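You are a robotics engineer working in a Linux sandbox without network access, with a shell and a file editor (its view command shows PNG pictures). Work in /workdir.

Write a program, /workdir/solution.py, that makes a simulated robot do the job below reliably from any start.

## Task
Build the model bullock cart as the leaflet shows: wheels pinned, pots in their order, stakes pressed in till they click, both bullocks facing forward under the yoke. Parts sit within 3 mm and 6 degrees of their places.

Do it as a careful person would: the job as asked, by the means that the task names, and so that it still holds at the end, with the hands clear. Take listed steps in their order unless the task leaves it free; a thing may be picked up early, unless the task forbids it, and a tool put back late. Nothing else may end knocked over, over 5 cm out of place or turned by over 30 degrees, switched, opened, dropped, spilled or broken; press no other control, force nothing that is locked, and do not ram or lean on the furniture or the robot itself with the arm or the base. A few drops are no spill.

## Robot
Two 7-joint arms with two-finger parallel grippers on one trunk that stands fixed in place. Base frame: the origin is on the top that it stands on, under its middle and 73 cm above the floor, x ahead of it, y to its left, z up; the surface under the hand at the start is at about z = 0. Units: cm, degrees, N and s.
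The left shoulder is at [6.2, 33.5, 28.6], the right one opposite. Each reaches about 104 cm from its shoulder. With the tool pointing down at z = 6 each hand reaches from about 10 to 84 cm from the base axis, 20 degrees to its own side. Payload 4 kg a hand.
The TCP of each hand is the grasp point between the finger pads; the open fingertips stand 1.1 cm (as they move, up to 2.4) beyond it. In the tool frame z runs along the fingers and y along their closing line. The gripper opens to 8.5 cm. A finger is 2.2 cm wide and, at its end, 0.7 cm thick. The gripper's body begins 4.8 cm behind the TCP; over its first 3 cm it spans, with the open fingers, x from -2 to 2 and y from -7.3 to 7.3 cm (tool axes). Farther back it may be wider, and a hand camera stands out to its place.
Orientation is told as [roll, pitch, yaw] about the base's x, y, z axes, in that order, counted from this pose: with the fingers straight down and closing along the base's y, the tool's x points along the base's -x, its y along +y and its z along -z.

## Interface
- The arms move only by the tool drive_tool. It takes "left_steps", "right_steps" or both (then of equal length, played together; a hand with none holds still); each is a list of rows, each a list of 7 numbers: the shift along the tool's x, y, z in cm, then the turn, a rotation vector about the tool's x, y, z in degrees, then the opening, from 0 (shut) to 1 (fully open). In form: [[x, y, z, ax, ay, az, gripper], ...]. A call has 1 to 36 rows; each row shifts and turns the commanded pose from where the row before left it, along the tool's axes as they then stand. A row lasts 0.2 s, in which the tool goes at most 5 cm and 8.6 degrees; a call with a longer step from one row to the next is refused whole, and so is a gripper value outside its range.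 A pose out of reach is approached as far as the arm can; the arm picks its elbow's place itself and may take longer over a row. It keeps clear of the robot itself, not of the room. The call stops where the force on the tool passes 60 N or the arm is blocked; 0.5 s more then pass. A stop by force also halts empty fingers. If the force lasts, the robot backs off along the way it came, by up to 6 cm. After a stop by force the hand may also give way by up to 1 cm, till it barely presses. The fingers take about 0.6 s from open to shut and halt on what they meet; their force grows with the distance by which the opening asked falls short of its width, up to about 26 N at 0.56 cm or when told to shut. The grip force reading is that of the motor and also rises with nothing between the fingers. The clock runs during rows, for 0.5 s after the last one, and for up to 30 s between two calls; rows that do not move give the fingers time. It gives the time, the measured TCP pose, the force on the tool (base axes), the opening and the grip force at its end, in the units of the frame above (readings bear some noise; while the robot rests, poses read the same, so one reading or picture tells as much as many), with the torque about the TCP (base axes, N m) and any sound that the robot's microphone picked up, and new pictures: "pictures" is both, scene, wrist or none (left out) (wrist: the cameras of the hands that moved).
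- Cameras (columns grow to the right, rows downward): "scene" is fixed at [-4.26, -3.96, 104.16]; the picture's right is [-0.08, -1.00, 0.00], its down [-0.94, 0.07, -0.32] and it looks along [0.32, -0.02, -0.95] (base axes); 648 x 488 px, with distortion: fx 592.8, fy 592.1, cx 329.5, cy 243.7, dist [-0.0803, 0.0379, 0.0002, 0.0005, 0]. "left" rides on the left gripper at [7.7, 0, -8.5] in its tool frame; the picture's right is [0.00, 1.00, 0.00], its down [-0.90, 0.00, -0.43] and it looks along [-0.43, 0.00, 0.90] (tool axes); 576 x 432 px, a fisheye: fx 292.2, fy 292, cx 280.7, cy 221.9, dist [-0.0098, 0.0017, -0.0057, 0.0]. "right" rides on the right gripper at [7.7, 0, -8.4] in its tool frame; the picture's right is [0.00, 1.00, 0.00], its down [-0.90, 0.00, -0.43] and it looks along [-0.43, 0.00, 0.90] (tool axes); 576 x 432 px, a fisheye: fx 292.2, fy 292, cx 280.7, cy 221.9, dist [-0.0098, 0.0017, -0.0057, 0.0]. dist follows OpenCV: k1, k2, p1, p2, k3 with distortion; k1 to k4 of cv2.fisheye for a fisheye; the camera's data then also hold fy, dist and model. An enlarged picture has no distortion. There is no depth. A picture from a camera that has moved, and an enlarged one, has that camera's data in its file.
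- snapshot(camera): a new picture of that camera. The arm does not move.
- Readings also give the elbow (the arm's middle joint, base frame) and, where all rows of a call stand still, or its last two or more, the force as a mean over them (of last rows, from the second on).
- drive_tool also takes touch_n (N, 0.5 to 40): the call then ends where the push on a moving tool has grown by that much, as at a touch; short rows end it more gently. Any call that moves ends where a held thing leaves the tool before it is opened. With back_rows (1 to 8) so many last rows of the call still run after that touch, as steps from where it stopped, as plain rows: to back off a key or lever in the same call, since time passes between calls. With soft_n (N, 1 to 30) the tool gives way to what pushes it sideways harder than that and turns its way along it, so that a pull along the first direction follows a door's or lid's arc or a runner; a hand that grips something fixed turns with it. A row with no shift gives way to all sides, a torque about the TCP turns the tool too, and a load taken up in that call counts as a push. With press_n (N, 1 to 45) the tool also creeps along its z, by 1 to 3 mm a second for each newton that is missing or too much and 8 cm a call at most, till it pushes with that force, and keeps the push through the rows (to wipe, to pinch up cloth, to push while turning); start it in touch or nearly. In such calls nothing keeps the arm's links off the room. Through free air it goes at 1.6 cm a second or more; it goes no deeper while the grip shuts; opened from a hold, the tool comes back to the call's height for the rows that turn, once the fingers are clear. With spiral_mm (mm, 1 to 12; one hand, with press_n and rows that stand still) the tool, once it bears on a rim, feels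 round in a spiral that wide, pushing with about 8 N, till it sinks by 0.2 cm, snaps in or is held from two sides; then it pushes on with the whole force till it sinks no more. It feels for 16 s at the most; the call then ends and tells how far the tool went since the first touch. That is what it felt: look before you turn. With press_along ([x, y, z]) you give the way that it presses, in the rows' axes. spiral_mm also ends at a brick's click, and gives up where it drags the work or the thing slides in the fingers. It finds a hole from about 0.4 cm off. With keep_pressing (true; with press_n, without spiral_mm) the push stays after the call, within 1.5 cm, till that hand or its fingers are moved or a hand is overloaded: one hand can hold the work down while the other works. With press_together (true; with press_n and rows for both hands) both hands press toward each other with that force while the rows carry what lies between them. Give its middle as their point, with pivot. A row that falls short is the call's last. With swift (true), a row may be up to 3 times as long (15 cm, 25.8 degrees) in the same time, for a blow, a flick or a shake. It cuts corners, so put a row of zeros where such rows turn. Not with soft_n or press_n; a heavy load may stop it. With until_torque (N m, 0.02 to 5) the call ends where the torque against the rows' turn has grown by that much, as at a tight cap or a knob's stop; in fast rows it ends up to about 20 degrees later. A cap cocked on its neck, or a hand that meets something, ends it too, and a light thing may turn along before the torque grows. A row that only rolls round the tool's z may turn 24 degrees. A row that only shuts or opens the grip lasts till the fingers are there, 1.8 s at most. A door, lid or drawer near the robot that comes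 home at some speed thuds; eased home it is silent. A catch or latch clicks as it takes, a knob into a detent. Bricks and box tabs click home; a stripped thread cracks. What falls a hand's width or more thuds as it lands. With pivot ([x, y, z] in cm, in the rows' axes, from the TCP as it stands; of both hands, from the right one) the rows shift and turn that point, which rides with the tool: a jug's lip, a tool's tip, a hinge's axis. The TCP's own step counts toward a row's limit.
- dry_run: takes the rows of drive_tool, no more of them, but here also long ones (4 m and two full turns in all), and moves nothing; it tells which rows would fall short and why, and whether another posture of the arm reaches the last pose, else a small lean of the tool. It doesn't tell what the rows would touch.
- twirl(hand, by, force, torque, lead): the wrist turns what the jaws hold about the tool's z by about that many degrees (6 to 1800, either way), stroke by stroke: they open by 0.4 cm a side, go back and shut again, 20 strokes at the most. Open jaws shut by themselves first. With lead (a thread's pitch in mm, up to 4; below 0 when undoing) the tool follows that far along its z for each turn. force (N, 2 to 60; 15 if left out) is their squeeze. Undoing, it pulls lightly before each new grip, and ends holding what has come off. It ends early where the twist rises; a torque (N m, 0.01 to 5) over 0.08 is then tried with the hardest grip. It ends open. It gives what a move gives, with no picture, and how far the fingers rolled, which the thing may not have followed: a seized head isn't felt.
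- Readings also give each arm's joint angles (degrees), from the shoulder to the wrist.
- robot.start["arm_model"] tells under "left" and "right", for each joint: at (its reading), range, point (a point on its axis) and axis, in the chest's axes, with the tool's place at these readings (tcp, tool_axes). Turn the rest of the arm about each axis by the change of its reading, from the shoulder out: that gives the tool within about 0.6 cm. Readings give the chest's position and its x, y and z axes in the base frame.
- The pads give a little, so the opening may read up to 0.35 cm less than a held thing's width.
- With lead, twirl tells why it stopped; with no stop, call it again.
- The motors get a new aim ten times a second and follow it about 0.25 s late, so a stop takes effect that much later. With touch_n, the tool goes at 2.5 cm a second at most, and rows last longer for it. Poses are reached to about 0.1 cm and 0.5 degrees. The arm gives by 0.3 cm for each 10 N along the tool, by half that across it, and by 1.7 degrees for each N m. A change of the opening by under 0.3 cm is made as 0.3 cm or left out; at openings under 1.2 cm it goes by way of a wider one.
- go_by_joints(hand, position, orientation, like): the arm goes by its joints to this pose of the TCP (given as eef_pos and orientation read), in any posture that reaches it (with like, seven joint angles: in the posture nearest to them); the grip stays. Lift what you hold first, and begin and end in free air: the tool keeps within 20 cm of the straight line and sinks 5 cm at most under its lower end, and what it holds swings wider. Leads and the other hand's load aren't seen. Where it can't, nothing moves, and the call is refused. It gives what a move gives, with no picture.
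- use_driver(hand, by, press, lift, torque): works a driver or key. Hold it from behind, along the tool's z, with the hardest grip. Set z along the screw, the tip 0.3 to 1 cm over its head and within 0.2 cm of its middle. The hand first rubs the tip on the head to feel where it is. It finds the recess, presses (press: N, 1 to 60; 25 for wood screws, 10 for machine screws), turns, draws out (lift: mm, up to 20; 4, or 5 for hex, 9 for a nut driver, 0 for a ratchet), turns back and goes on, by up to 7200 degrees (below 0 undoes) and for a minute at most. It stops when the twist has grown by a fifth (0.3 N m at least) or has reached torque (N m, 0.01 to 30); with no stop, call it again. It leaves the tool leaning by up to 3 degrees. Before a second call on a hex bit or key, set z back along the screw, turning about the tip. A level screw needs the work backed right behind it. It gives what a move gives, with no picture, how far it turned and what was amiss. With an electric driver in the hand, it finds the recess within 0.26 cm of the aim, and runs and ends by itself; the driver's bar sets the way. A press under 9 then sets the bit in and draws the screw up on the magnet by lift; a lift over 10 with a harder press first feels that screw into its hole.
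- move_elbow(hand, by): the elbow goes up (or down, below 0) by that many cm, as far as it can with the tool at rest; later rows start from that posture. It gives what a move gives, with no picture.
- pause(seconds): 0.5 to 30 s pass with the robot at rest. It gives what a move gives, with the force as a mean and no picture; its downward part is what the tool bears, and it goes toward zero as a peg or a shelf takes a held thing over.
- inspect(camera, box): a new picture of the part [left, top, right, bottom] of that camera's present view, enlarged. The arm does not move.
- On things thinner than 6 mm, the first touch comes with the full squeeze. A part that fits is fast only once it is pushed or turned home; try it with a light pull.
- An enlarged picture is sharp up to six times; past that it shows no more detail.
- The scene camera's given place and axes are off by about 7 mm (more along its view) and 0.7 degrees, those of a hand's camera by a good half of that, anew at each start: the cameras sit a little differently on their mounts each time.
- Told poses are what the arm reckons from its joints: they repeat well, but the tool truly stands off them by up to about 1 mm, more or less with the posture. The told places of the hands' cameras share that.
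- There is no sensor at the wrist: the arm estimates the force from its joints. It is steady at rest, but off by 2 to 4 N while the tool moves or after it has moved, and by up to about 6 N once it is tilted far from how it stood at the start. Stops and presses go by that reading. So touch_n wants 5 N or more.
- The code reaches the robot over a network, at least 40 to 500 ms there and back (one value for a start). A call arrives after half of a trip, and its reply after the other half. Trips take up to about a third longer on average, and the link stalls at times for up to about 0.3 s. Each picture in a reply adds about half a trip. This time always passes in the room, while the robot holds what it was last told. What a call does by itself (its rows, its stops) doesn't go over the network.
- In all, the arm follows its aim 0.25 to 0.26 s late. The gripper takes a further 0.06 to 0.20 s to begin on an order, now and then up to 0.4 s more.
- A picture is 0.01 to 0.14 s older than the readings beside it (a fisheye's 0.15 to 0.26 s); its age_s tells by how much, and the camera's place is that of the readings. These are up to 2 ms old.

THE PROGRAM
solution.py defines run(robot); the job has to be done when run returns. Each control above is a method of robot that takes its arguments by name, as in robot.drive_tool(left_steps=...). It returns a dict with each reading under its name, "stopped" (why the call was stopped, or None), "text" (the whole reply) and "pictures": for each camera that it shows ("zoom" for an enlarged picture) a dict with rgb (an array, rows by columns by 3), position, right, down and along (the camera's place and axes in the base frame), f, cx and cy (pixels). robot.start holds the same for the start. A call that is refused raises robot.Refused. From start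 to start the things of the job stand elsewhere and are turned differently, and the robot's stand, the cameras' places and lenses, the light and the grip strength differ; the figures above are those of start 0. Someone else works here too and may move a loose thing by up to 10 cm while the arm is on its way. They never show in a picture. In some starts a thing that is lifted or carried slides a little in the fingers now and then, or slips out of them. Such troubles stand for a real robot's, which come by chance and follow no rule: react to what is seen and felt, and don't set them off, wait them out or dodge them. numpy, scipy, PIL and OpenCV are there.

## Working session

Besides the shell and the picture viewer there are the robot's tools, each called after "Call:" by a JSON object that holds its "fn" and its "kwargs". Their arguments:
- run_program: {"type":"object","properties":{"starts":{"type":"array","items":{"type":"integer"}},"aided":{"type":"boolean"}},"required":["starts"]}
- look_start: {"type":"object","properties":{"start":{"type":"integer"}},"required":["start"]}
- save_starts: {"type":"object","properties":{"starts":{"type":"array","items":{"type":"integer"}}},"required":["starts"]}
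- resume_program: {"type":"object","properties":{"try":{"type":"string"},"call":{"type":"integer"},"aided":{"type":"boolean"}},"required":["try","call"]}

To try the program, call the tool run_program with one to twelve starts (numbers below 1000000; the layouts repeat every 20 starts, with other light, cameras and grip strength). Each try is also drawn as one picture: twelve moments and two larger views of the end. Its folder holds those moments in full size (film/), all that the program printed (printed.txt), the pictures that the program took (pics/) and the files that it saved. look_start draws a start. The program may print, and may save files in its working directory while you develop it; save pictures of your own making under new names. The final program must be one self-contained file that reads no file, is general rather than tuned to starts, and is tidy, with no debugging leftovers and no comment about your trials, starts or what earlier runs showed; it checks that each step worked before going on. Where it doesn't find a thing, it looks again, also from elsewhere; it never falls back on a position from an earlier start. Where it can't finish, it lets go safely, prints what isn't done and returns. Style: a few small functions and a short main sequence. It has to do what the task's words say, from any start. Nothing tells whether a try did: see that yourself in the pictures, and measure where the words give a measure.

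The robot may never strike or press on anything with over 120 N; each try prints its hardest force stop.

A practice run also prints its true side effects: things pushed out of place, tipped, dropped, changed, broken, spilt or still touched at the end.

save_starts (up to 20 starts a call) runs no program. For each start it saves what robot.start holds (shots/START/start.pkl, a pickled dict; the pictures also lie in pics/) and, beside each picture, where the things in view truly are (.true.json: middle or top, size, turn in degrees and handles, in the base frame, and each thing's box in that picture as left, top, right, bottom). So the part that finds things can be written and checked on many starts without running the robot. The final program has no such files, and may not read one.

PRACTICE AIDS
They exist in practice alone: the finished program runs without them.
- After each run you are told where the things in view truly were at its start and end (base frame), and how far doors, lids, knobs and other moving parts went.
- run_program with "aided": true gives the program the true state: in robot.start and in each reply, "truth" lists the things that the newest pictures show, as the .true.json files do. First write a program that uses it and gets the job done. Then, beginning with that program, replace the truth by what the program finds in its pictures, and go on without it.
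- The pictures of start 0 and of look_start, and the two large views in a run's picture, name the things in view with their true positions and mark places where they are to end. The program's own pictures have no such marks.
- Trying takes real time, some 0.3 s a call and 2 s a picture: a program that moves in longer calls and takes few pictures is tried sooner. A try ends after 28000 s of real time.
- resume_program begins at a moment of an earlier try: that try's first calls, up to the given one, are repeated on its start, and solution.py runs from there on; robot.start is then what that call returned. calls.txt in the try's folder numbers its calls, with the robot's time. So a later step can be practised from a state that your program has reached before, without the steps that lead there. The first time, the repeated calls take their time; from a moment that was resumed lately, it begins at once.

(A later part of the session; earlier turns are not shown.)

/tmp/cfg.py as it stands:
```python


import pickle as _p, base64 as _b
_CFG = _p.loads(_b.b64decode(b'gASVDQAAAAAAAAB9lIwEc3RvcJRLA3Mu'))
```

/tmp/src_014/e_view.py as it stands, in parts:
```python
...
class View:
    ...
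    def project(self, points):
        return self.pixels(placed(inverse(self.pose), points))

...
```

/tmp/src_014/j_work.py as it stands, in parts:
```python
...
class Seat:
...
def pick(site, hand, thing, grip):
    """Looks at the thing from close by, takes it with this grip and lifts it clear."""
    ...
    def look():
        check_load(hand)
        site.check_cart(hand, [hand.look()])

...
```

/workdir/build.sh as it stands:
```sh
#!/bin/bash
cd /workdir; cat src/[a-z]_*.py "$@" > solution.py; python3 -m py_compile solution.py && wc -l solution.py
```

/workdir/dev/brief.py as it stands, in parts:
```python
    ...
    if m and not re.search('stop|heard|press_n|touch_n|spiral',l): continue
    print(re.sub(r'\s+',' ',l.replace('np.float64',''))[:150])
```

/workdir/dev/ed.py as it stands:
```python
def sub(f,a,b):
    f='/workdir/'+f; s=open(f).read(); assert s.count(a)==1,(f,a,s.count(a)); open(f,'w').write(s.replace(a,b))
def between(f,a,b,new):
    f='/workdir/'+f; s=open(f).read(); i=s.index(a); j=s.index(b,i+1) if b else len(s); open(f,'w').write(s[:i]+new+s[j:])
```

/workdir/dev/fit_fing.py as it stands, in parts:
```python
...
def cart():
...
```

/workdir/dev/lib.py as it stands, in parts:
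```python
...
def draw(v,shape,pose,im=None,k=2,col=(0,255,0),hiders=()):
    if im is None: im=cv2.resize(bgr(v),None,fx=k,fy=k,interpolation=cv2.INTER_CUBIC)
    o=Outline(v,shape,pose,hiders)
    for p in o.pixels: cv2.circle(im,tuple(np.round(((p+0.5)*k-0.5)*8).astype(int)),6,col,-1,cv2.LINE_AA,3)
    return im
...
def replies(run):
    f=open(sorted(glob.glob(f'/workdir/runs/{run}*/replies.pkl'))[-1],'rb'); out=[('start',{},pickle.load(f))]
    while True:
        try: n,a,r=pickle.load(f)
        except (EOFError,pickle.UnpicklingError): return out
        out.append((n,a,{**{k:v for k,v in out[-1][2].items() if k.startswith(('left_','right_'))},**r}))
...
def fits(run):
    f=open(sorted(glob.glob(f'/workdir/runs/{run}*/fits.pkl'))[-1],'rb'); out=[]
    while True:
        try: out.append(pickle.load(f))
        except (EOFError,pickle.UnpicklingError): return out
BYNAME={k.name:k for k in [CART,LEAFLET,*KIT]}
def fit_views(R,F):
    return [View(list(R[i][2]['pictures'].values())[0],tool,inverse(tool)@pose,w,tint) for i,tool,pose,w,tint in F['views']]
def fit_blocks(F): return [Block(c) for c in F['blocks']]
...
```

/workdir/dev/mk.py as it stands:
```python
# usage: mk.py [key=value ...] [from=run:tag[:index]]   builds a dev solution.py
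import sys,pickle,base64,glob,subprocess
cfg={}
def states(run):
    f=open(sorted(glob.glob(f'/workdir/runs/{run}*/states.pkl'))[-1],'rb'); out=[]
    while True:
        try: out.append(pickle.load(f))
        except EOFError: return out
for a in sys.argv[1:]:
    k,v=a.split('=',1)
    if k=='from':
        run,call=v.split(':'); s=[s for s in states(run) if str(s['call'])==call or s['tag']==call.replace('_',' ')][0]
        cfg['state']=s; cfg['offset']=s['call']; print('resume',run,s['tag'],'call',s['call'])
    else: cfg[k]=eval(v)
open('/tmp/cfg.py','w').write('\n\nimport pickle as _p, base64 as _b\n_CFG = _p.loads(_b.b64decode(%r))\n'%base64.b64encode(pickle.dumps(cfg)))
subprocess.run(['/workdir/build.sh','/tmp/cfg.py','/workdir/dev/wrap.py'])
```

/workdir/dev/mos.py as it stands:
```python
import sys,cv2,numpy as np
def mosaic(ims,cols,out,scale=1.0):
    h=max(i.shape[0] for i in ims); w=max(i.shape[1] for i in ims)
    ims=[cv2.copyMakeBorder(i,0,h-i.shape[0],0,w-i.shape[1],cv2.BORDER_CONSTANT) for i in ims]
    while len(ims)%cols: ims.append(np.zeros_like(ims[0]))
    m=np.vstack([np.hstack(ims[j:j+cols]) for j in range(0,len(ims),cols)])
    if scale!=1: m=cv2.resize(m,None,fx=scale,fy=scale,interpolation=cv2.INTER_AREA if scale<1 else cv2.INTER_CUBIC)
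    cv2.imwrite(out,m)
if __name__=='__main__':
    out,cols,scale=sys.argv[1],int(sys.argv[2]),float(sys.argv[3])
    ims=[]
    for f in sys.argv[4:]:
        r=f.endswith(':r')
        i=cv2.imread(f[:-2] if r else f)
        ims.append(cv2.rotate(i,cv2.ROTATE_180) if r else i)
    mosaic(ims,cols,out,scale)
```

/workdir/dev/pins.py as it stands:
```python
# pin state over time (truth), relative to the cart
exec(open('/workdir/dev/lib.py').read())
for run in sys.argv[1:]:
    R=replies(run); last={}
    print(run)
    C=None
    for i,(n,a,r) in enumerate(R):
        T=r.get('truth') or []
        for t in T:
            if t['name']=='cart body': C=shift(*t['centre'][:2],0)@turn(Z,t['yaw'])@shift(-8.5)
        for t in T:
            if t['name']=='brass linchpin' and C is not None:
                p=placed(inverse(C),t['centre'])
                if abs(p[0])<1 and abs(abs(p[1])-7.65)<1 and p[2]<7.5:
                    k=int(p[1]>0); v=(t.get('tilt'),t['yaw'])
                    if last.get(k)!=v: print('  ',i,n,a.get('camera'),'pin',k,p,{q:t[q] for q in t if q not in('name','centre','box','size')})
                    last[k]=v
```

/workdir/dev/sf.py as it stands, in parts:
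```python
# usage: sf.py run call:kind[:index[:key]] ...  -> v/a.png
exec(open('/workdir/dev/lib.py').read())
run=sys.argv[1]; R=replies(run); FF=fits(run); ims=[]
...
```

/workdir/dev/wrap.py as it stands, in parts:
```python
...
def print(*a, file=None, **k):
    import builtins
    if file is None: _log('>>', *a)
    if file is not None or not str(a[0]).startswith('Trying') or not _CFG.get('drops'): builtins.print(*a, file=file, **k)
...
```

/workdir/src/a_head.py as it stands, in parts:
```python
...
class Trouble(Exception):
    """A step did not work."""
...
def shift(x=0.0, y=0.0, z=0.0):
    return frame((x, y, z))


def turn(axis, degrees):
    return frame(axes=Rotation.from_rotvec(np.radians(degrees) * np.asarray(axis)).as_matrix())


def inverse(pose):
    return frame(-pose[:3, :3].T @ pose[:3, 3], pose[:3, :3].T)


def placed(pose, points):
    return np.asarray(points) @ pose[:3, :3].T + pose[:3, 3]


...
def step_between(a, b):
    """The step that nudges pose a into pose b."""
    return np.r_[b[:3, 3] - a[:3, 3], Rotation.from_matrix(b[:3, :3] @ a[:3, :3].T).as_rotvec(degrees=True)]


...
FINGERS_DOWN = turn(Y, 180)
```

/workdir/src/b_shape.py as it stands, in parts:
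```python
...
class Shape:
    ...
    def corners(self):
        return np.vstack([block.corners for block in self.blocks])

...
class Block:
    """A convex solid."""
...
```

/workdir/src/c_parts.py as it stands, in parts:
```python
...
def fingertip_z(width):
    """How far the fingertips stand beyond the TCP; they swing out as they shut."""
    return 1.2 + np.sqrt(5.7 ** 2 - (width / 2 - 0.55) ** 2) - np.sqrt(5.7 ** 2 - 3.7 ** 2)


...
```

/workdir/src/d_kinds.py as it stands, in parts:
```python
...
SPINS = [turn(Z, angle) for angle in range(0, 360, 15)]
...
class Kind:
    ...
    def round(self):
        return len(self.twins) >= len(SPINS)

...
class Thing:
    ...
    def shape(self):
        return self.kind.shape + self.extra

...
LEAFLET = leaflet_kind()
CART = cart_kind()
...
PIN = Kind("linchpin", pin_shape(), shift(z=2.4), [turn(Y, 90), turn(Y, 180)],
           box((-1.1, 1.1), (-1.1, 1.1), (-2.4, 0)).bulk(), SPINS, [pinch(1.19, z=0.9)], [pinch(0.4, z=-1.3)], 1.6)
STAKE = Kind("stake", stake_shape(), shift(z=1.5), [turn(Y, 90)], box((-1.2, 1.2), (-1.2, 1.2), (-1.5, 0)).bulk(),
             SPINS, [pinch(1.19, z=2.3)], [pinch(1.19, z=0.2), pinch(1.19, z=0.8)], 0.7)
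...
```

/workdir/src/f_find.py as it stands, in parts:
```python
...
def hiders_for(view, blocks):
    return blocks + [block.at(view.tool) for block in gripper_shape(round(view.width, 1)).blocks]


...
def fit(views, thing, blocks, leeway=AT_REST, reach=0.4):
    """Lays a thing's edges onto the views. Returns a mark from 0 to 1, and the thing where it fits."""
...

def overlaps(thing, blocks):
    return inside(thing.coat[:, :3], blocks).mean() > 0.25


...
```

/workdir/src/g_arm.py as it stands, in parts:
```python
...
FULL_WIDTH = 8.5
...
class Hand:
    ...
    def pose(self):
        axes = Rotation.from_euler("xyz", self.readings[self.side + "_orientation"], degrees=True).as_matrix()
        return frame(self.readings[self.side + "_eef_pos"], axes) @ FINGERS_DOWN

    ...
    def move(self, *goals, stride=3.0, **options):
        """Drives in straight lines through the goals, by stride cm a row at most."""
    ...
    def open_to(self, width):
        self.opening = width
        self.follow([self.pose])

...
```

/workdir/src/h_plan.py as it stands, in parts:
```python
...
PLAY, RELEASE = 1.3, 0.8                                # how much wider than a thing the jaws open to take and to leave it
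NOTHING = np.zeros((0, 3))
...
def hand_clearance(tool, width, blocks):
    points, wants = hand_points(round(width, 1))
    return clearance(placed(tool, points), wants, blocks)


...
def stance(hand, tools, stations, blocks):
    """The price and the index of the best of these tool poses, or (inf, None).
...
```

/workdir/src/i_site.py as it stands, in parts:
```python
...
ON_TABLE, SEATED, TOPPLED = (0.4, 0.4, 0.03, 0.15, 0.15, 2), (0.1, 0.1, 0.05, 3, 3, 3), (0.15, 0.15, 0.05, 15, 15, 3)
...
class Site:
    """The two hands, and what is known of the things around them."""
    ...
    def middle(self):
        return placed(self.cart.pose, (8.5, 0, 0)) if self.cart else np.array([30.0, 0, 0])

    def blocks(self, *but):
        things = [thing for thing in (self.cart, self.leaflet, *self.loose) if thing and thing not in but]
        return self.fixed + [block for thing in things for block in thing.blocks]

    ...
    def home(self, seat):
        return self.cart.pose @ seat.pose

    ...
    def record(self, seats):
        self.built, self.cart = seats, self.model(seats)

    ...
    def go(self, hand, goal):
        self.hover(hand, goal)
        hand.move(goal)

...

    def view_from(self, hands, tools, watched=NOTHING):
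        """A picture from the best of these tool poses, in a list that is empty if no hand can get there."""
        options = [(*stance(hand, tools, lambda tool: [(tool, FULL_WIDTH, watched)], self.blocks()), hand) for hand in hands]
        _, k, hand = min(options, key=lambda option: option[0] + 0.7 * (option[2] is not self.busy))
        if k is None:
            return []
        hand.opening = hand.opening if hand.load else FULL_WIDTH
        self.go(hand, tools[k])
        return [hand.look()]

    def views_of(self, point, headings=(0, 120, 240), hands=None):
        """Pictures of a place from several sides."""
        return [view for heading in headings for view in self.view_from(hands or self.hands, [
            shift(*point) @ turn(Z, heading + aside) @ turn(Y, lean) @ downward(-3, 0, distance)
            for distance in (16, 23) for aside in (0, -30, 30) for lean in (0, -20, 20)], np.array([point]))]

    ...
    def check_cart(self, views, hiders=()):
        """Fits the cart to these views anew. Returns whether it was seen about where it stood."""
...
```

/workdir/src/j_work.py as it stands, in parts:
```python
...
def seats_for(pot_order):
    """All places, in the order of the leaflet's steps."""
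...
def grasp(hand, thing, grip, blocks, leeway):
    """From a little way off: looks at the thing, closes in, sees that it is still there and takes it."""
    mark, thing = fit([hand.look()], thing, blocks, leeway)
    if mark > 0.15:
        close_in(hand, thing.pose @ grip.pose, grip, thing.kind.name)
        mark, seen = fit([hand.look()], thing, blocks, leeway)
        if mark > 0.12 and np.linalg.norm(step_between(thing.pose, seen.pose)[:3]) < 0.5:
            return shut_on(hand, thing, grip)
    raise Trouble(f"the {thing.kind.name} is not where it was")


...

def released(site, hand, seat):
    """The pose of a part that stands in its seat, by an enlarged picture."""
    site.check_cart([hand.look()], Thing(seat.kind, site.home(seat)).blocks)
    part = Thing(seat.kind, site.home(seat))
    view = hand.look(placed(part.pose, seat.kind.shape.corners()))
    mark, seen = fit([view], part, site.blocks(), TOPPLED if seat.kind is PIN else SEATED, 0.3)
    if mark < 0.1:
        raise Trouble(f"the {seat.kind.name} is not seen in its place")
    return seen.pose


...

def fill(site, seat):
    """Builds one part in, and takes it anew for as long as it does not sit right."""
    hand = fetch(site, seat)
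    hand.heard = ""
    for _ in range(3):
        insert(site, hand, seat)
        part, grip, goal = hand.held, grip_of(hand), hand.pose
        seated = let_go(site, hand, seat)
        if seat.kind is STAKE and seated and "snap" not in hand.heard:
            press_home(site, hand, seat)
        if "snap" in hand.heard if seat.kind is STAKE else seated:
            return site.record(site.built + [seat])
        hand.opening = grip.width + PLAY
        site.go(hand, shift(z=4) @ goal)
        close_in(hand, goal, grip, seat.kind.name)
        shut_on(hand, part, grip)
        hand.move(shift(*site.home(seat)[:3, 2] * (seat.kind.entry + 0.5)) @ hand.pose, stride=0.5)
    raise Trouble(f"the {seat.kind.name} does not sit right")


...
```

Call:
{"fn": "run_program", "kwargs": {"starts": [11,15,17,19], "aided": true}}

```text
start 11: the program ran to its end; ended at 266 s after 182 calls; force stops 0; side effects: none; picture: runs/017_start11/film.png
truly, at the start (base frame, cm): cart body middle [38.2, 4.6, 4.8], turned -84.0 degrees; cart wheel middle [28.6, 30.9, 5.1], turned 2.0 degrees; brass linchpin middle [33.1, 36.6, 2.2], turned 2.0 degrees; side rail middle [30.9, -33.4, 1.1], turned -1.0 degrees; toy bullock middle [29.5, -24.6, 5.1], turned -1.0 degrees; cart wheel middle [42.6, 31.4, 5.1], turned 2.0 degrees; brass linchpin middle [37.5, 36.8, 2.2], turned 2.0 degrees; side rail middle [30.9, -29.2, 1.1], turned -1.0 degrees; toy bullock middle [29.6, -19.4, 5.1], turned -1.0 degrees; orange pot middle [46.5, -20.4, 3.1], turned -1.0 degrees; purple pot middle [46.4, -32.8, 3.1], turned -1.0 degrees; teal pot middle [46.5, -26.6, 3.1], turned -1.0 degrees; red yoke middle [41.6, -24.0, 1.1], turned -1.0 degrees; yellow stake middle [24.1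, 42.9, 3.5], turned 2.0 degrees; yellow stake middle [28.5, 43.1, 3.5], turned 2.0 degrees; yellow stake middle [32.9, 43.3, 3.5], turned 2.0 degrees
truly, at the end (base frame, cm): cart body middle [38.2, 4.6, 4.8], turned -84.0 degrees; cart wheel middle [43.0, 13.7, 6.3], turned -84.0 degrees; brass linchpin middle [45.0, 13.8, 6.8], turned -21.0 degrees; side rail middle [30.9, -33.4, 1.1], turned -1.0 degrees; toy bullock middle [29.5, -24.6, 5.1], turned -1.0 degrees; cart wheel middle [31.7, 12.5, 6.3], turned -84.0 degrees; brass linchpin middle [29.8, 12.3, 6.7], turned 68.0 degrees; side rail middle [30.9, -29.2, 1.1], turned -1.0 degrees; toy bullock middle [29.6, -19.4, 5.1], turned -1.0 degrees; orange pot middle [46.5, -20.4, 3.1], turned -1.0 degrees; purple pot middle [46.4, -32.8, 3.1], turned -1.0 degrees; teal pot middle [46.5, -26.6, 3.1], turned -1.0 degrees; red yoke middle [41.6, -24.0, 1.1], turned -1.0 degrees; yellow stake middle [24.1, 42.9, 3.5], turned 2.0 degrees; yellow stake middle [28.5, 43.1, 3.5], turned 2.0 degrees; yellow stake middle [32.9, 43.3, 3.5], turned 2.0 degrees
<run_path>._Stop: stopped before seat 4

start 15: the program ran to its end; ended at 288 s after 178 calls; force stops 0; side effects: none; picture: runs/017_start15/film.png
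truly, at the start (base frame, cm): cart body middle [39.8, 0.0, 4.8], turned -80.0 degrees; cart wheel middle [27.0, 26.2, 5.1], turned -3.0 degrees; brass linchpin middle [32.1, 31.4, 2.2], turned -3.0 degrees; side rail middle [31.8, -37.2, 1.1], turned 0.0 degrees; toy bullock middle [30.4, -28.4, 5.1], turned 0.0 degrees; cart wheel middle [41.0, 25.5, 5.1], turned -3.0 degrees; brass linchpin middle [36.5, 31.2, 2.2], turned -3.0 degrees; side rail middle [31.8, -33.0, 1.1], turned 0.0 degrees; toy bullock middle [30.4, -23.2, 5.1], turned 0.0 degrees; orange pot middle [47.3, -24.0, 3.1], turned 0.0 degrees; purple pot middle [47.3, -36.4, 3.1], turned 0.0 degrees; teal pot middle [47.3, -30.2, 3.1], turned 0.0 degrees; red yoke middle [42.4, -27.7, 1.1], turned 0.0 degrees; yellow stake middle [23.6, 38.5, 3.5], turned -3.0 degrees; yellow stake middle [28.0, 38.3, 3.5], turned -3.0 degrees; yellow stake middle [32.4, 38.1, 3.5], turned -3.0 degrees
truly, at the end (base frame, cm): cart body middle [39.9, 0.0, 4.8], turned -80.0 degrees; cart wheel middle [44.0, 9.4, 6.3], turned -79.0 degrees; brass linchpin middle [45.9, 9.7, 6.8], turned -7.0 degrees; side rail middle [31.8, -37.2, 1.1], turned 0.0 degrees; toy bullock middle [30.4, -28.4, 5.1], turned 0.0 degrees; cart wheel middle [32.7, 7.3, 6.3], turned -80.0 degrees; brass linchpin middle [30.8, 6.9, 6.8], turned 83.0 degrees; side rail middle [31.8, -33.0, 1.1], turned 0.0 degrees; toy bullock middle [30.4, -23.2, 5.1], turned 0.0 degrees; orange pot middle [47.3, -24.0, 3.1], turned 0.0 degrees; purple pot middle [47.3, -36.4, 3.1], turned 0.0 degrees; teal pot middle [47.3, -30.2, 3.1], turned 0.0 degrees; red yoke middle [42.4, -27.7, 1.1], turned 0.0 degrees; yellow stake middle [23.6, 38.5, 3.5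], turned -3.0 degrees; yellow stake middle [28.0, 38.3, 3.5], turned -3.0 degrees; yellow stake middle [32.4, 38.1, 3.5], turned -3.0 degrees
<run_path>._Stop: stopped before seat 4

start 17: the program ran to its end; ended at 404 s after 232 calls; force stops 0; side effects: none; picture: runs/017_start17/film.png
truly, at the start (base frame, cm): cart body middle [31.9, -5.5, 4.8], turned -92.0 degrees; cart wheel middle [23.7, 18.0, 5.1], turned 1.0 degrees; brass linchpin middle [28.4, 23.6, 2.2], turned 1.0 degrees; side rail middle [26.7, -42.6, 1.1], turned 2.0 degrees; toy bullock middle [24.9, -33.9, 5.1], turned 2.0 degrees; cart wheel middle [37.7, 18.3, 5.1], turned 1.0 degrees; brass linchpin middle [32.8, 23.7, 2.2], turned 1.0 degrees; side rail middle [26.5, -38.4, 1.1], turned 2.0 degrees; toy bullock middle [24.8, -28.7, 5.1], turned 2.0 degrees; orange pot middle [41.8, -29.0, 3.1], turned 2.0 degrees; purple pot middle [42.1, -41.4, 3.1], turned 2.0 degrees; teal pot middle [41.9, -35.2, 3.1], turned 2.0 degrees; red yoke middle [37.0, -32.8, 1.1], turned 2.0 degrees; yellow stake middle [19.5, 30.1, 3.5], turned 1.0 degrees; yellow stake middle [23.9, 30.2, 3.5], turned 1.0 degrees; yellow stake middle [28.3, 30.3, 3.5], turned 1.0 degrees
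truly, at the end (base frame, cm): cart body middle [31.9, -5.5, 4.8], turned -92.0 degrees; cart wheel middle [37.9, 2.8, 6.3], turned -92.0 degrees; brass linchpin middle [39.8, 2.7, 6.8], turned -1.0 degrees; side rail middle [26.7, -42.6, 1.1], turned 2.0 degrees; toy bullock middle [24.9, -33.9, 5.1], turned 2.0 degrees; cart wheel middle [26.5, 3.2, 6.3], turned -92.0 degrees; brass linchpin middle [24.6, 3.3, 6.8], turned 103.0 degrees; side rail middle [26.5, -38.4, 1.1], turned 2.0 degrees; toy bullock middle [24.8, -28.7, 5.1], turned 2.0 degrees; orange pot middle [41.8, -29.0, 3.1], turned 2.0 degrees; purple pot middle [42.1, -41.4, 3.1], turned 2.0 degrees; teal pot middle [41.9, -35.2, 3.1], turned 2.0 degrees; red yoke middle [37.0, -32.8, 1.1], turned 2.0 degrees; yellow stake middle [19.5, 30.1, 3.5], turned 1.0 degrees; yellow stake middle [23.9, 30.2, 3.5], turned 1.0 degrees; yellow stake middle [28.3, 30.3, 3.5], turned 1.0 degrees
Trying again: the linchpin is not where it was.
<run_path>._Stop: stopped before seat 4

start 19: the program ran to its end; ended at 287 s after 171 calls; force stops 0; side effects: none; picture: runs/017_start19/film.png
truly, at the start (base frame, cm): cart body middle [31.1, -4.7, 4.8], turned -92.0 degrees; cart wheel middle [24.8, 19.8, 5.1], turned 0.0 degrees; brass linchpin middle [29.6, 25.3, 2.2], turned 0.0 degrees; side rail middle [26.5, -41.6, 1.1], turned 2.0 degrees; toy bullock middle [24.8, -32.9, 5.1], turned 2.0 degrees; cart wheel middle [38.8, 19.8, 5.1], turned 0.0 degrees; brass linchpin middle [34.0, 25.3, 2.2], turned 0.0 degrees; side rail middle [26.4, -37.4, 1.1], turned 2.0 degrees; toy bullock middle [24.6, -27.7, 5.1], turned 2.0 degrees; orange pot middle [41.6, -27.9, 3.1], turned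 2.0 degrees; purple pot middle [42.0, -40.3, 3.1], turned 2.0 degrees; teal pot middle [41.8, -34.1, 3.1], turned 2.0 degrees; red yoke middle [36.8, -31.8, 1.1], turned 2.0 degrees; yellow stake middle [20.8, 32.0, 3.5], turned 0.0 degrees; yellow stake middle [25.2, 32.0, 3.5], turned 0.0 degrees; yellow stake middle [29.6, 32.0, 3.5], turned 0.0 degrees
truly, at the end (base frame, cm): cart body middle [31.1, -4.7, 4.8], turned -93.0 degrees; cart wheel middle [37.2, 3.5, 6.3], turned -92.0 degrees; brass linchpin middle [39.2, 3.5, 6.8], turned -2.0 degrees; side rail middle [26.5, -41.6, 1.1], turned 2.0 degrees; toy bullock middle [24.8, -32.9, 5.1], turned 2.0 degrees; cart wheel middle [25.8, 4.0, 6.3], turned -93.0 degrees; brass linchpin middle [23.9, 4.1, 6.8], turned 178.0 degrees; side rail middle [26.4, -37.4, 1.1], turned 2.0 degrees; toy bullock middle [24.6, -27.7, 5.1], turned 2.0 degrees; orange pot middle [41.6, -27.9, 3.1], turned 2.0 degrees; purple pot middle [42.0, -40.3, 3.1], turned 2.0 degrees; teal pot middle [41.8, -34.1, 3.1], turned 2.0 degrees; red yoke middle [36.8, -31.8, 1.1], turned 2.0 degrees; yellow stake middle [20.8, 32.0, 3.5], turned 0.0 degrees; yellow stake middle [25.2, 32.0, 3.5], turned 0.0 degrees; yellow stake middle [29.6, 32.0, 3.5], turned 0.0 degrees
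<run_path>._Stop: stopped before seat 4
```

```bash
cd /workdir; python3 dev/pins.py 017_start11 017_start15 017_start17 017_start19 | cut -c1-90; awk '/== fill 2 /,/== fill 4 /' runs/017_start11/log.txt | awk "/touch_n': 8/,/== fill/" | grep -v "snapshot\|inspect\|fit cart" | cut -c1-150; grep -B12 -A3 "trouble" runs/017_start17/log.txt | cut -c1-170
```

```text
017_start11
   133 drive_tool None pin 0 [ 0.06 -7.56  6.8 ] {'yaw': 68.0, 'tilt': 0, 'foot_top_z': [5
   134 drive_tool None pin 0 [ 0.06 -7.56  6.7 ] {'yaw': 68.0, 'tilt': 6, 'foot_top_z': [5
   141 drive_tool None pin 0 [-0.04 -7.55  6.7 ] {'yaw': 68.0, 'tilt': 7, 'foot_top_z': [5
   164 drive_tool None pin 1 [-0.05  7.64  6.8 ] {'yaw': -22.0, 'tilt': 1, 'foot_top_z': [
   165 drive_tool None pin 1 [-0.04  7.73  6.7 ] {'yaw': -21.0, 'tilt': 7, 'foot_top_z': [
   177 drive_tool None pin 1 [0.06 7.72 6.8 ] {'yaw': -21.0, 'tilt': 3, 'foot_top_z': [5.3
017_start15
   134 drive_tool None pin 0 [ 0.12 -7.76  6.8 ] {'yaw': 83.0, 'tilt': 0, 'foot_top_z': [5
   135 drive_tool None pin 0 [ 0.12 -7.76  6.7 ] {'yaw': 83.0, 'tilt': 8, 'foot_top_z': [5
   142 drive_tool None pin 0 [ 0.12 -7.76  6.8 ] {'yaw': 83.0, 'tilt': 4, 'foot_top_z': [5
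   165 drive_tool None pin 1 [-0.11  7.61  6.8 ] {'yaw': -7.0, 'tilt': 0, 'foot_top_z': [5
   166 drive_tool None pin 1 [-0.11  7.61  6.7 ] {'yaw': -7.0, 'tilt': 8, 'foot_top_z': [5
   173 drive_tool None pin 1 [-0.01  7.59  6.8 ] {'yaw': -7.0, 'tilt': 4, 'foot_top_z': [5
017_start17
   183 drive_tool None pin 0 [-0.04 -7.6   6.8 ] {'yaw': 103.0, 'tilt': 2, 'foot_top_z': [
   184 drive_tool None pin 0 [-0.04 -7.6   6.8 ] {'yaw': 103.0, 'tilt': 4, 'foot_top_z': [
   191 drive_tool None pin 0 [-0.04 -7.6   6.7 ] {'yaw': 103.0, 'tilt': 8, 'foot_top_z': [
   196 drive_tool None pin 0 [-0.04 -7.6   6.8 ] {'yaw': 103.0, 'tilt': 3, 'foot_top_z': [
   219 drive_tool None pin 1 [-0.07  7.61  6.8 ] {'yaw': -1.0, 'tilt': 0, 'foot_top_z': [5
   220 drive_tool None pin 1 [-0.07  7.61  6.7 ] {'yaw': -1.0, 'tilt': 7, 'foot_top_z': [5
   227 drive_tool None pin 1 [0.03 7.61 6.8 ] {'yaw': -1.0, 'tilt': 4, 'foot_top_z': [5.3,
017_start19
   132 drive_tool None pin 0 [ 0.06 -7.5   6.8 ] {'yaw': 177.0, 'tilt': 1, 'foot_top_z': [
   133 drive_tool None pin 0 [-0.04 -7.5   6.7 ] {'yaw': 178.0, 'tilt': 7, 'foot_top_z': [
   140 drive_tool None pin 0 [-0.04 -7.5   6.8 ] {'yaw': 178.0, 'tilt': 4, 'foot_top_z': [
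   163 drive_tool None pin 1 [-0.01  7.66  6.8 ] {'yaw': -2.0, 'tilt': 1, 'foot_top_z': [5
   164 drive_tool None pin 1 [-0.11  7.66  6.8 ] {'yaw': -2.0, 'tilt': 4, 'foot_top_z': [5
   #133 l 8r {'touch_n': 8} [29.26 12.17  9.95] [  -0.1   15.6 -173.8] F [-0.4  0.7  3.9] w 1.12 
   #134 l 1r  [29.26 12.2   9.81] [  -0.1   15.6 -173.8] F [0.8 0.2 0.4] w 2.0 
  fit linchpin mark 0.50 at [29.75 12.2   6.89] step [ 0.02 -0.05 -0.    7.8   2.3  -0.  ]
   #137 l 1r  [29.25 12.2   9.81] [  -0.1   15.6 -173.8] F [0.9 0.1 0.5] w 2.52 
  fit linchpin mark 0.58 at [29.74 12.22  6.9 ] step [ 0.01 -0.03 -0.    8.27  2.89  0.01]
   #140 l 1r  [29.28 12.5   9.96] [   0.    15.6 -173.8] F [ 1.4  0.1 -0.5] w 2.52 
   #141 l 1r  [29.28 12.5   9.96] [   0.    15.6 -173.8] F [ 1.5  0.  -0.4] w 1.6 
   #142 l 1r  [29.28 12.5   9.95] [  -0.1   15.6 -173.8] F [ 1.5  0.1 -0.4] w 2.52 
  fit linchpin mark 0.53 at [29.77 12.27  6.88] step [ 0.01  0.01 -0.   -3.96  1.45  0.  ]
   #145 l 4r  [29.21 12.48 15.05] [   0.1   15.6 -173.8] F [ 1.3 -0.4 -0.5] w 2.52 
== fill 3 linchpin [0.   7.65 6.9 ] call 145
   #164 l 8r {'touch_n': 8} [45.61 13.99  9.99] [  -0.2  -14.8 -174. ] F [-0.8  1.7  4.2] w 1.12 
   #165 l 1r  [45.63 14.    9.76] [  -0.2  -14.8 -173.5] F [ 0.1  1.7 -0.1] w 2.0 
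  fit linchpin mark 0.38 at [44.95 13.9   6.89] step [-0.01  0.04 -0.   -7.83 -3.82 -0.01]
   #168 l 1r  [45.63 14.    9.78] [  -0.2  -14.8 -173.5] F [ 0.1  1.7 -0.1] w 2.48 
  fit linchpin mark 0.39 at [44.94 13.9   6.89] step [-0.01  0.05 -0.   -7.46 -4.83 -0.  ]
   #171 l 1r  [45.64 13.65 10.02] [  -0.2  -14.8 -173.5] F [ 0.4  1.1 -1.3] w 2.48 
   #172 l 1r  [45.71 13.67 10.02] [  -0.2  -14.8 -173.5] F [-0.3  1.1 -1.4] w 1.6 
   #173 l 1r  [45.71 13.66 10.01] [  -0.2  -14.8 -173.5] F [-0.3  1.2 -1.4] w 2.48 
  fit linchpin mark 0.40 at [44.93 13.74  6.92] step [-0.01 -0.1   0.01  7.89 -1.57  0.01]
   #176 l 1r  [45.64 14.14  9.99] [  -0.2  -14.8 -173.5] F [-0.3 -0.4 -0.5] w 2.48 
   #177 l 1r  [45.64 14.14  9.99] [  -0.2  -14.8 -173.5] F [-0.1 -0.4 -0.4] w 1.6 
   #178 l 1r  [45.64 14.14  9.99] [  -0.2  -14.8 -173.5] F [-0.2 -0.4 -0.5] w 2.48 
  fit linchpin mark 0.37 at [44.94 13.82  6.91] step [ 0.   -0.04  0.01 -2.45 -4.94 -0.  ]
   #181 l 4r  [45.66 14.05 15.04] [  -0.2  -14.8 -173.5] F [-0.4  0.4 -1.3] w 2.52 
Traceback (most recent call last):
  File "solution.py", line 1692, in run
    else: _run0(_SPY[0])
          ~~~~~^^^^^^^^^
  File "solution.py", line 1555, in run
    build(site, seats)
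    ~~~~~^^^^^^^^^^^^^
  File "solution.py", line 1665, in build
    try: return _build0(site, _SEATS if not _CFG.get('skip') else [s for s in seats if s not in _NOW.get('skipped', [])])
                ~~~~~~~^^^^^^^^^^^^^^^^^^^^^^^^^^^^^^^^^^^^^^^^^^^^^^^^^^^^^^^^^^^^^^^^^^^^^^^^^^^^^^^^^^^^^^^^^^^^^^^^^^
  File "solution.py", line 1533, in build
    fill(site, seat)
    ~~~~^^^^^^^^^^^^
  File "solution.py", line 1651, in fill
    if i > _CFG.get('stop', 99): raise _Stop('stopped before seat %d' % i)
                                 ^^^^^^^^^^^^^^^^^^^^^^^^^^^^^^^^^^^^^^^^^
<run_path>._Stop: stopped before seat 4

>> <run_path>._Stop: stopped before seat 4
== fill 2 linchpin [ 0.   -7.65  6.9 ] call 114
  direct_way 1.29 l w1.19 9.9s
  direct_way 1.33 l w1.19 6.6s
   #115 l 1r  [37.85  2.78 16.95] [ 0.  -0.2 87.8] F [ 0.3  1.1 -0.4] w 2.52 
   #116 l 24r  [32.52 23.11 13.06] [   0.2   15.  -119.8] F [ 0.2 -0.1 -0.9] w 2.52 
   #117 l 1r  [32.54 23.17 10.32] [  -0.4   14.9 -120.1] F [-1.   0.4 -0.6] w 2.52 
   #118 snapshot left 
  fit linchpin mark 0.79 at [32.82 23.68  2.4 ] step [-0.01  0.06 -0.   -0.    0.    0.  ]
   #119 l 1r  [32.56 23.24  7.37] [   0.2   15.  -119.9] F [-0.2  0.6  0.8] w 2.52 
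   #120 l 5r {'touch_n': 9} [32.59 23.2   5.3 ] [   0.2   15.  -119.9] F [-0.1 -0.2  0.3] w 2.52 
   #121 snapshot left 
  fit linchpin mark 0.21 at [32.56 23.26  2.4 ] step [-0.26 -0.43 -0.    0.    0.   -0.  ]
!! trouble 2 the linchpin is not where it was call 121 ['fetch', 'grasp']
>> Trying again: the linchpin is not where it was.
== free call 121
   #122 l 4r  [31.92 21.98 10.2 ] [  -0.1   15.1 -120.1] F [-0.5  0.4 -1.2] w 2.52 
```

```bash
cd /workdir; cat dev/sf.py; cat > /tmp/p4.py <<'EOF'
exec(open('/workdir/dev/lib.py').read())
ims=[]
for run,calls in (('017_start11',(139,144,175,180)),('017_start17',(118,121,186,189))):
    R=replies(run); FF=fits(run)
    for c in calls:
        Fs=[f for f in FF if f['call']==c]
        if not Fs: print('none',c); ims.append(np.zeros((400,400,3),np.uint8)); continue
        F=Fs[0]; v=fit_views(R,F)[0]; print(run,c,F['kind'],F['mark'],step_between(F['before'],F['after']))
        k=1 if v.bend is None else 4
        im=draw(v,BYNAME[F['kind']].shape,F['after'],k=k,hiders=hiders_for(v,fit_blocks(F)))
        if k>1:
            p=(v.project(F['before'][:3,3])*k).astype(int); im=im[max(p[1]-200,0):p[1]+200,p[0]-200:p[0]+200]
        ims.append(cv2.resize(cv2.convertScaleAbs(im,alpha=1.5),(400,400)))
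cv2.imwrite('v/a.png',np.vstack([np.hstack(ims[:4]),np.hstack(ims[4:])]))
EOF
python3 /tmp/p4.py
```

```text
# usage: sf.py run call:kind[:index[:key]] ...  -> v/a.png
exec(open('/workdir/dev/lib.py').read())
run=sys.argv[1]; R=replies(run); FF=fits(run); ims=[]
for spec in sys.argv[2:]:
    p=spec.split(':'); F=[f for f in FF if f['call']==int(p[0]) and p[1] in f['kind']][int(p[2]) if len(p)>2 else 0]
    v=fit_views(R,F)[0]; t=fit_thing(F,p[3] if len(p)>3 else 'after'); k=750/v.size[0]
    im=cv2.resize(np.clip(bgr(v)*1.0/max(np.percentile(v.rgb,97),1)*230,0,255).astype(np.uint8),None,fx=k,fy=k,interpolation=cv2.INTER_CUBIC)
    ims.append(draw(v,t.shape,t.pose,im,k=k,hiders=hiders_for(v,fit_blocks(F))))
mosaic(ims,2,'/workdir/v/a.png',1)
017_start11 139 linchpin 0.5784857071196977 [ 0.01 -0.03 -0.    8.27  2.89  0.01]
017_start11 144 linchpin 0.5263206809102323 [ 0.01  0.01 -0.   -3.96  1.45  0.  ]
017_start11 175 linchpin 0.40034437982981314 [-0.01 -0.1   0.01  7.89 -1.57  0.01]
017_start11 180 linchpin 0.3718495777628463 [ 0.   -0.04  0.01 -2.45 -4.94 -0.  ]
017_start17 118 linchpin 0.7851913052479087 [-0.01  0.06 -0.   -0.    0.    0.  ]
017_start17 121 linchpin 0.21461868162030304 [-0.26 -0.43 -0.    0.    0.   -0.  ]
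017_start17 186 linchpin 0.35066385416229445 [ 0.   -0.04  0.   -5.67 -0.04 -0.  ]
017_start17 189 linchpin 0.49099521831439447 [ 0.01 -0.04  0.   -4.89 -0.65 -0.  ]
```

View /workdir/v/a.png

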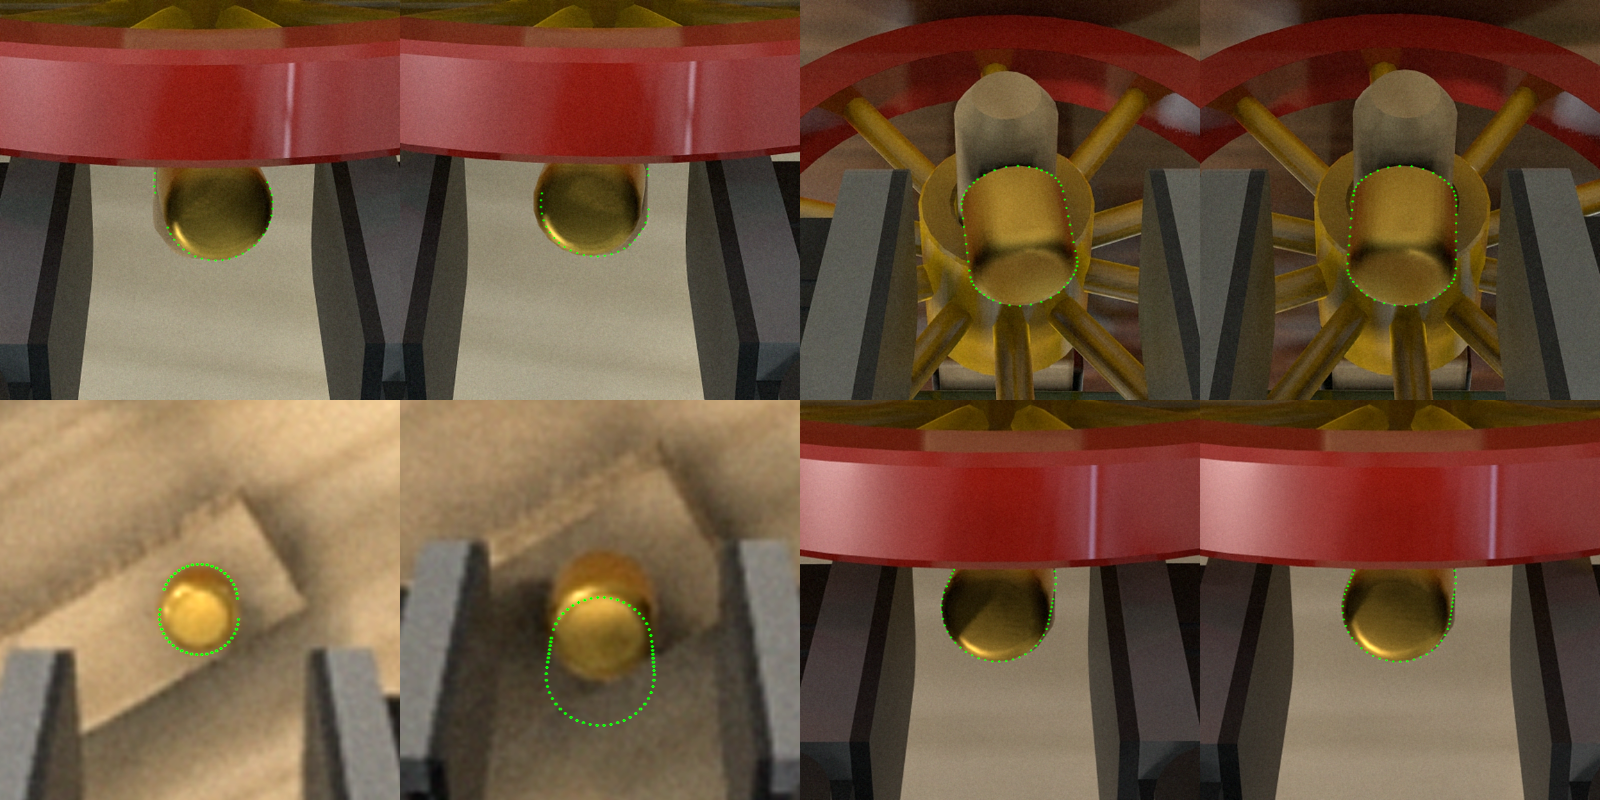

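```bash
cd /workdir; cat > /tmp/e.py <<'EOF'
exec(open('/workdir/dev/ed.py').read())
between('src/j_work.py','def released(','def fill(','''def seen_in(site, hand, seat, leeway=SEATED):
    """The pose of a part that stands in its seat, by an enlarged picture."""
    site.check_cart([hand.look()], Thing(seat.kind, site.home(seat)).blocks)
    part = Thing(seat.kind, site.home(seat))
    mark, seen = refit([hand.look(placed(part.pose, seat.kind.shape.corners()))], part, site.blocks(), leeway)
    if mark < 0.1:
        raise Trouble(f"the {seat.kind.name} is not seen in its place")
    return seen.pose


def let_go(site, hand, seat):
    """Opens the jaws, draws back and returns whether the part sits right."""
    hand.load = None
    hand.open_to(hand.span + RELEASE)
    error = seen_in(site, hand, seat)[:3, 3] - site.home(seat)[:3, 3]
    hand.move(shift(z=5) @ hand.pose, stride=1.5)
    return np.linalg.norm(error) < 0.3


def set_upright(site, seat):
    """A linchpin topples across the axle till its shank meets the hole's wall: the less, the nearer it stands
    to the hole's middle. One fingertip nudges it there, watched from the axle's end."""
    head = PIN.pinches[0][1]
    top = site.home(seat) @ shift(z=0.6) @ turn(Z, -90 * np.sign(seat.pose[1, 3])) @ FINGERS_DOWN
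    tools = [top @ turn(Y, lean) @ shift(0.4, 0, -fingertip_z(head)) for lean in (0, -15)]
    hand, tool = site.pick(site.hands, tools, lambda at: [(shift(z=z) @ at, head + PLAY, NOTHING) for z in (0, 3)])
    if hand is None:
        return
    hand.opening = head + PLAY
    site.go(hand, shift(z=2) @ tool)
    hand.move(tool)
    for _ in range(12):
        pin, across = seen_in(site, hand, seat, TOPPLED), hand.pose[:3, 1]
        if abs(np.degrees(pin[:3, 2] @ across)) < 4.8:
            break
        leaning = across * np.sign(pin[:3, 2] @ across)
        goal = placed(pin, (0, 0, -1.2)) + 0.05 * leaning
        hand.move(shift(*leaning * ((goal - tool[:3, 3]) @ leaning - 0.2)) @ tool)
        hand.open_to(head + 2 * max((goal - hand.pose[:3, 3]) @ leaning, 0.03))
        hand.open_to(head + PLAY)
    hand.move(shift(z=5) @ hand.pose, stride=1.5)


def press_home(site, hand, seat):
    """Presses a stake down with a fingertip, in small steps that keep it over the stake, until it clicks."""
    top = site.home(seat) @ shift(z=4.6 + fingertip_z(0))
    tools = [top @ spin @ FINGERS_DOWN @ shift(y=0.25) for spin in SPINS]
    hand, tool = site.pick([hand], tools, lambda at: [(shift(z=z) @ at, 0, NOTHING) for z in (0, 3)])
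    if hand is None:
        return
    hand.open_to(0)
    site.go(hand, shift(z=0.6) @ tool)
    hand.move(shift(z=-0.3) @ tool, stride=0.25, touch_n=8)

    def bear(depth):
        hand.move(shift(z=hand.pose[2, 3] - tool[2, 3] - depth) @ tool)

    while "snap" not in hand.heard and hand.push < 48 and hand.pose[2, 3] > tool[2, 3] - 0.5:
        bear(0.2)
    while hand.push > 12:
        bear(-0.3)
    hand.move(shift(z=5) @ tool, stride=1.5)


''')
sub('src/j_work.py','''        if seat.kind is STAKE and seated and''','''        if seat.kind is PIN and seated:
            set_upright(site, seat)
        if seat.kind is STAKE and seated and''')
sub('src/j_work.py','mark, thing = fit([hand.look()], thing, blocks, leeway)','mark, thing = refit([hand.look()], thing, blocks, leeway)')
sub('src/j_work.py','mark, seen = fit([hand.look()], thing, blocks, leeway)','mark, seen = refit([hand.look()], thing, blocks, leeway)')
sub('src/f_find.py','def overlaps(','''def refit(views, thing, blocks, leeway):
    """The better of a near and a wide fit, for a thing that should be about where it was."""
    return max((fit(views, thing, blocks, leeway, reach) for reach in (0.15, 0.35)), key=lambda pair: pair[0])


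def overlaps(''')
between('src/i_site.py','    def view_from(','    def views_of(','''    def pick(self, hands, tools, stations):
        """The hand that can best take one of these tool poses, and that pose; or (None, None)."""
        options = [(*stance(hand, tools, stations, self.blocks()), hand) for hand in hands]
        _, k, hand = min(options, key=lambda option: option[0] + 0.7 * (option[2] is not self.busy))
        return (None, None) if k is None else (hand, tools[k])

    def view_from(self, hands, tools, watched=NOTHING):
        """A picture from the best of these tool poses, in a list that is empty if no hand can get there."""
        hand, tool = self.pick(hands, tools, lambda at: [(at, FULL_WIDTH, watched)])
        if hand is None:
            return []
        hand.opening = hand.opening if hand.load else FULL_WIDTH
        self.go(hand, tool)
        return [hand.look()]

''')
EOF
python3 /tmp/e.py; ./build.sh; cat dev/plan1.py; cat > /tmp/p5.py <<'EOF'
exec(open('/workdir/dev/lib.py').read())
class Rb: pass
def load_state(run,tag):
    f=open(sorted(glob.glob(f'/workdir/runs/{run}*/states.pkl'))[-1],'rb')
    while True:
        s=pickle.load(f)
        if s['tag']==tag: return s
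for run in ('016_start2','016_start3','016_start5','017_start19'):
    s=load_state(run,'fill 3'); rb=Rb(); rb.start=replies(run)[0][2]; site=Site(rb)
    site.cart=Thing(CART,s['cart']); site.leaflet=Thing(LEAFLET,s['leaflet']); site.fixed=[Block(c) for c in s['fixed']]
    for h in site.hands: h.border=site.middle[1]
    seats=seats_for(('orange','purple','teal'))
    for n in (2,18):
      site.record(seats[:2]+seats[4:n])
      for seat in seats[2:4]:
        head=1.19; top = site.home(seat) @ shift(z=0.6) @ turn(Z, -90 * np.sign(seat.pose[1, 3])) @ FINGERS_DOWN
        for lean in (0,-15,15):
            tools=[top @ turn(Y, lean) @ shift(0.4, 0, -fingertip_z(head))]
            print(run,n,lean,(inverse(site.cart.pose)@tools[0])[:3,3],[np.round(stance(h,tools,lambda at: [(shift(z=z) @ at, head + PLAY, NOTHING) for z in (0, 3)],site.blocks())[0],2) for h in site.hands],'%.2f'%hand_clearance(tools[0],head+PLAY,site.blocks()),'%.2f'%hand_clearance(tools[0],head+.3,site.blocks()))
EOF
python3 /tmp/p5.py | sed 's/np.float64//g'
```

```text
1578 solution.py
exec(open('/workdir/dev/lib.py').read())
class Rb: pass
def offline_site(n):
    r=Rb(); r.start=pickle.load(open(f'/workdir/shots/{n}/start.pkl','rb'))
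    site=Site(r); T=truth_parts(survey_log(n)['truth'])
    for k,p in T:
        if k=='cart': site.cart=Thing(CART,p)
        else: site.loose.append(Thing(KIND[k],p,KIND[k].rack))
    S=Survey(views_of(n,['overL','overR','calL0','calL1','calR2','leaf'])); site.leaflet=S.find(LEAFLET.rests(),1,[])[0]
    site.fixed+=[b for t in site.loose for b in t.extra.at(t.pose).blocks]
    for side in SIDES:
        points = [placed(t.pose, t.shape.corners()) for t in site.loose if (t.pose[1, 3] - site.middle[1]) * side > 0]
        middle, size, heading = cv2.minAreaRect(np.float32(np.vstack(points)[:, :2]))
        site.fixed+=Thing(TRAY, shift(*middle) @ turn(Z, heading + 90 * (size[0] < size[1]))).blocks
    return site
if __name__=='__main__':
  for n in map(int,sys.argv[1:]):
    site=offline_site(n); row=[]; t=time.time()
    for seat in seats_for(("orange", "purple", "teal")):
        try:
            thing,way=choose(site,seat); site.loose.remove(thing)
            b=site.home(seat)@setting(way.hand,seat.kind,site.home(seat),way.grip,site.blocks()).grip.pose
            row.append('%s%s%.1f/%.0f%s'%(seat.kind.name[:2],way.hand.side[0].upper(),way.price,angle_between(b[:3,2],-Z),'*'*way.grip.slant))
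        except Trouble as e: row.append(seat.kind.name+'!!'); site.loose.remove([x for x in site.loose if x.kind is seat.kind][0])
        site.record(site.built+[seat])
    print(n,*row,'%.0fs'%(time.time()-t),flush=True)
016_start2 2 0 [ 0.   -8.05 10.06] [(0.52), (0.43)] 0.06 0.06
016_start2 2 -15 [ 0.   -8.7   9.87] [(inf), (inf)] -0.45 -0.45
016_start2 2 15 [ 0.   -7.37 10.08] [(inf), (inf)] -0.42 -0.47
016_start2 2 0 [-0.    8.05 10.06] [(0.62), (0.88)] 0.06 0.06
016_start2 2 -15 [0.   8.7  9.87] [(0.32), (1.32)] 0.66 0.39
016_start2 2 15 [ 0.    7.37 10.08] [(inf), (inf)] -0.42 -0.47
016_start2 18 0 [ 0.   -8.05 10.06] [(0.52), (0.43)] 0.06 0.06
016_start2 18 -15 [ 0.   -8.7   9.87] [(inf), (inf)] -0.45 -0.45
016_start2 18 15 [ 0.   -7.37 10.08] [(inf), (inf)] -0.42 -0.47
016_start2 18 0 [-0.    8.05 10.06] [(0.62), (0.88)] 0.06 0.06
016_start2 18 -15 [0.   8.7  9.87] [(0.32), (1.32)] 0.66 0.39
016_start2 18 15 [ 0.    7.37 10.08] [(inf), (inf)] -0.42 -0.47
016_start3 2 0 [ 0.   -8.05 10.06] [(0.87), (0.62)] 0.06 0.06
016_start3 2 -15 [ 0.   -8.7   9.87] [(0.49), (0.32)] 0.66 0.39
016_start3 2 15 [ 0.   -7.37 10.08] [(inf), (inf)] -0.42 -0.47
016_start3 2 0 [-0.    8.05 10.06] [(0.43), (0.45)] 0.06 0.06
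016_start3 2 -15 [-0.    8.7   9.87] [(0.18), (0.35)] 0.66 0.39
016_start3 2 15 [ 0.    7.37 10.08] [(inf), (inf)] -0.42 -0.47
016_start3 18 0 [ 0.   -8.05 10.06] [(0.87), (0.62)] 0.06 0.06
016_start3 18 -15 [ 0.   -8.7   9.87] [(0.49), (0.32)] 0.66 0.39
016_start3 18 15 [ 0.   -7.37 10.08] [(inf), (inf)] -0.42 -0.47
016_start3 18 0 [-0.    8.05 10.06] [(0.43), (0.45)] 0.06 0.06
016_start3 18 -15 [-0.    8.7   9.87] [(0.18), (0.35)] 0.66 0.39
016_start3 18 15 [ 0.    7.37 10.08] [(inf), (inf)] -0.42 -0.47
016_start5 2 0 [ 0.   -8.05 10.06] [(0.91), (0.56)] 0.06 0.06
016_start5 2 -15 [-0.   -8.7   9.87] [(1.06), (0.27)] 0.66 0.39
016_start5 2 15 [-0.   -7.37 10.08] [(inf), (inf)] -0.42 -0.47
016_start5 2 0 [ 0.    8.05 10.06] [(0.43), (0.44)] 0.06 0.06
016_start5 2 -15 [-0.    8.7   9.87] [(0.18), (0.25)] 0.66 0.39
016_start5 2 15 [ 0.    7.37 10.08] [(inf), (inf)] -0.42 -0.47
016_start5 18 0 [ 0.   -8.05 10.06] [(0.91), (0.56)] 0.06 0.06
016_start5 18 -15 [-0.   -8.7   9.87] [(1.06), (0.27)] 0.66 0.39
016_start5 18 15 [-0.   -7.37 10.08] [(inf), (inf)] -0.42 -0.47
016_start5 18 0 [ 0.    8.05 10.06] [(0.43), (0.44)] 0.06 0.06
016_start5 18 -15 [-0.    8.7   9.87] [(0.18), (0.25)] 0.66 0.39
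016_start5 18 15 [ 0.    7.37 10.08] [(inf), (inf)] -0.42 -0.47
017_start19 2 0 [ 0.   -8.05 10.06] [(0.7), (0.62)] 0.06 0.06
017_start19 2 -15 [-0.   -8.7   9.87] [(0.35), (0.3)] 0.66 0.39
017_start19 2 15 [ 0.   -7.37 10.08] [(inf), (inf)] -0.42 -0.47
017_start19 2 0 [-0.    8.05 10.06] [(0.43), (0.43)] 0.06 0.06
017_start19 2 -15 [-0.    8.7   9.87] [(0.19), (0.19)] 0.66 0.39
017_start19 2 15 [-0.    7.37 10.08] [(inf), (inf)] -0.42 -0.47
017_start19 18 0 [ 0.   -8.05 10.06] [(0.7), (0.62)] 0.06 0.06
017_start19 18 -15 [-0.   -8.7   9.87] [(0.35), (0.3)] 0.66 0.39
017_start19 18 15 [ 0.   -7.37 10.08] [(inf), (inf)] -0.42 -0.47
017_start19 18 0 [-0.    8.05 10.06] [(0.43), (0.43)] 0.06 0.06
017_start19 18 -15 [-0.    8.7   9.87] [(0.19), (0.19)] 0.66 0.39
017_start19 18 15 [-0.    7.37 10.08] [(inf), (inf)] -0.42 -0.47
```

```bash
cd /workdir; sed -i 's/for lean in (0, -15)\]/for lean in (0, -7, -15)]/' src/j_work.py; python3 dev/mk.py
```

```text
1711 solution.py
```

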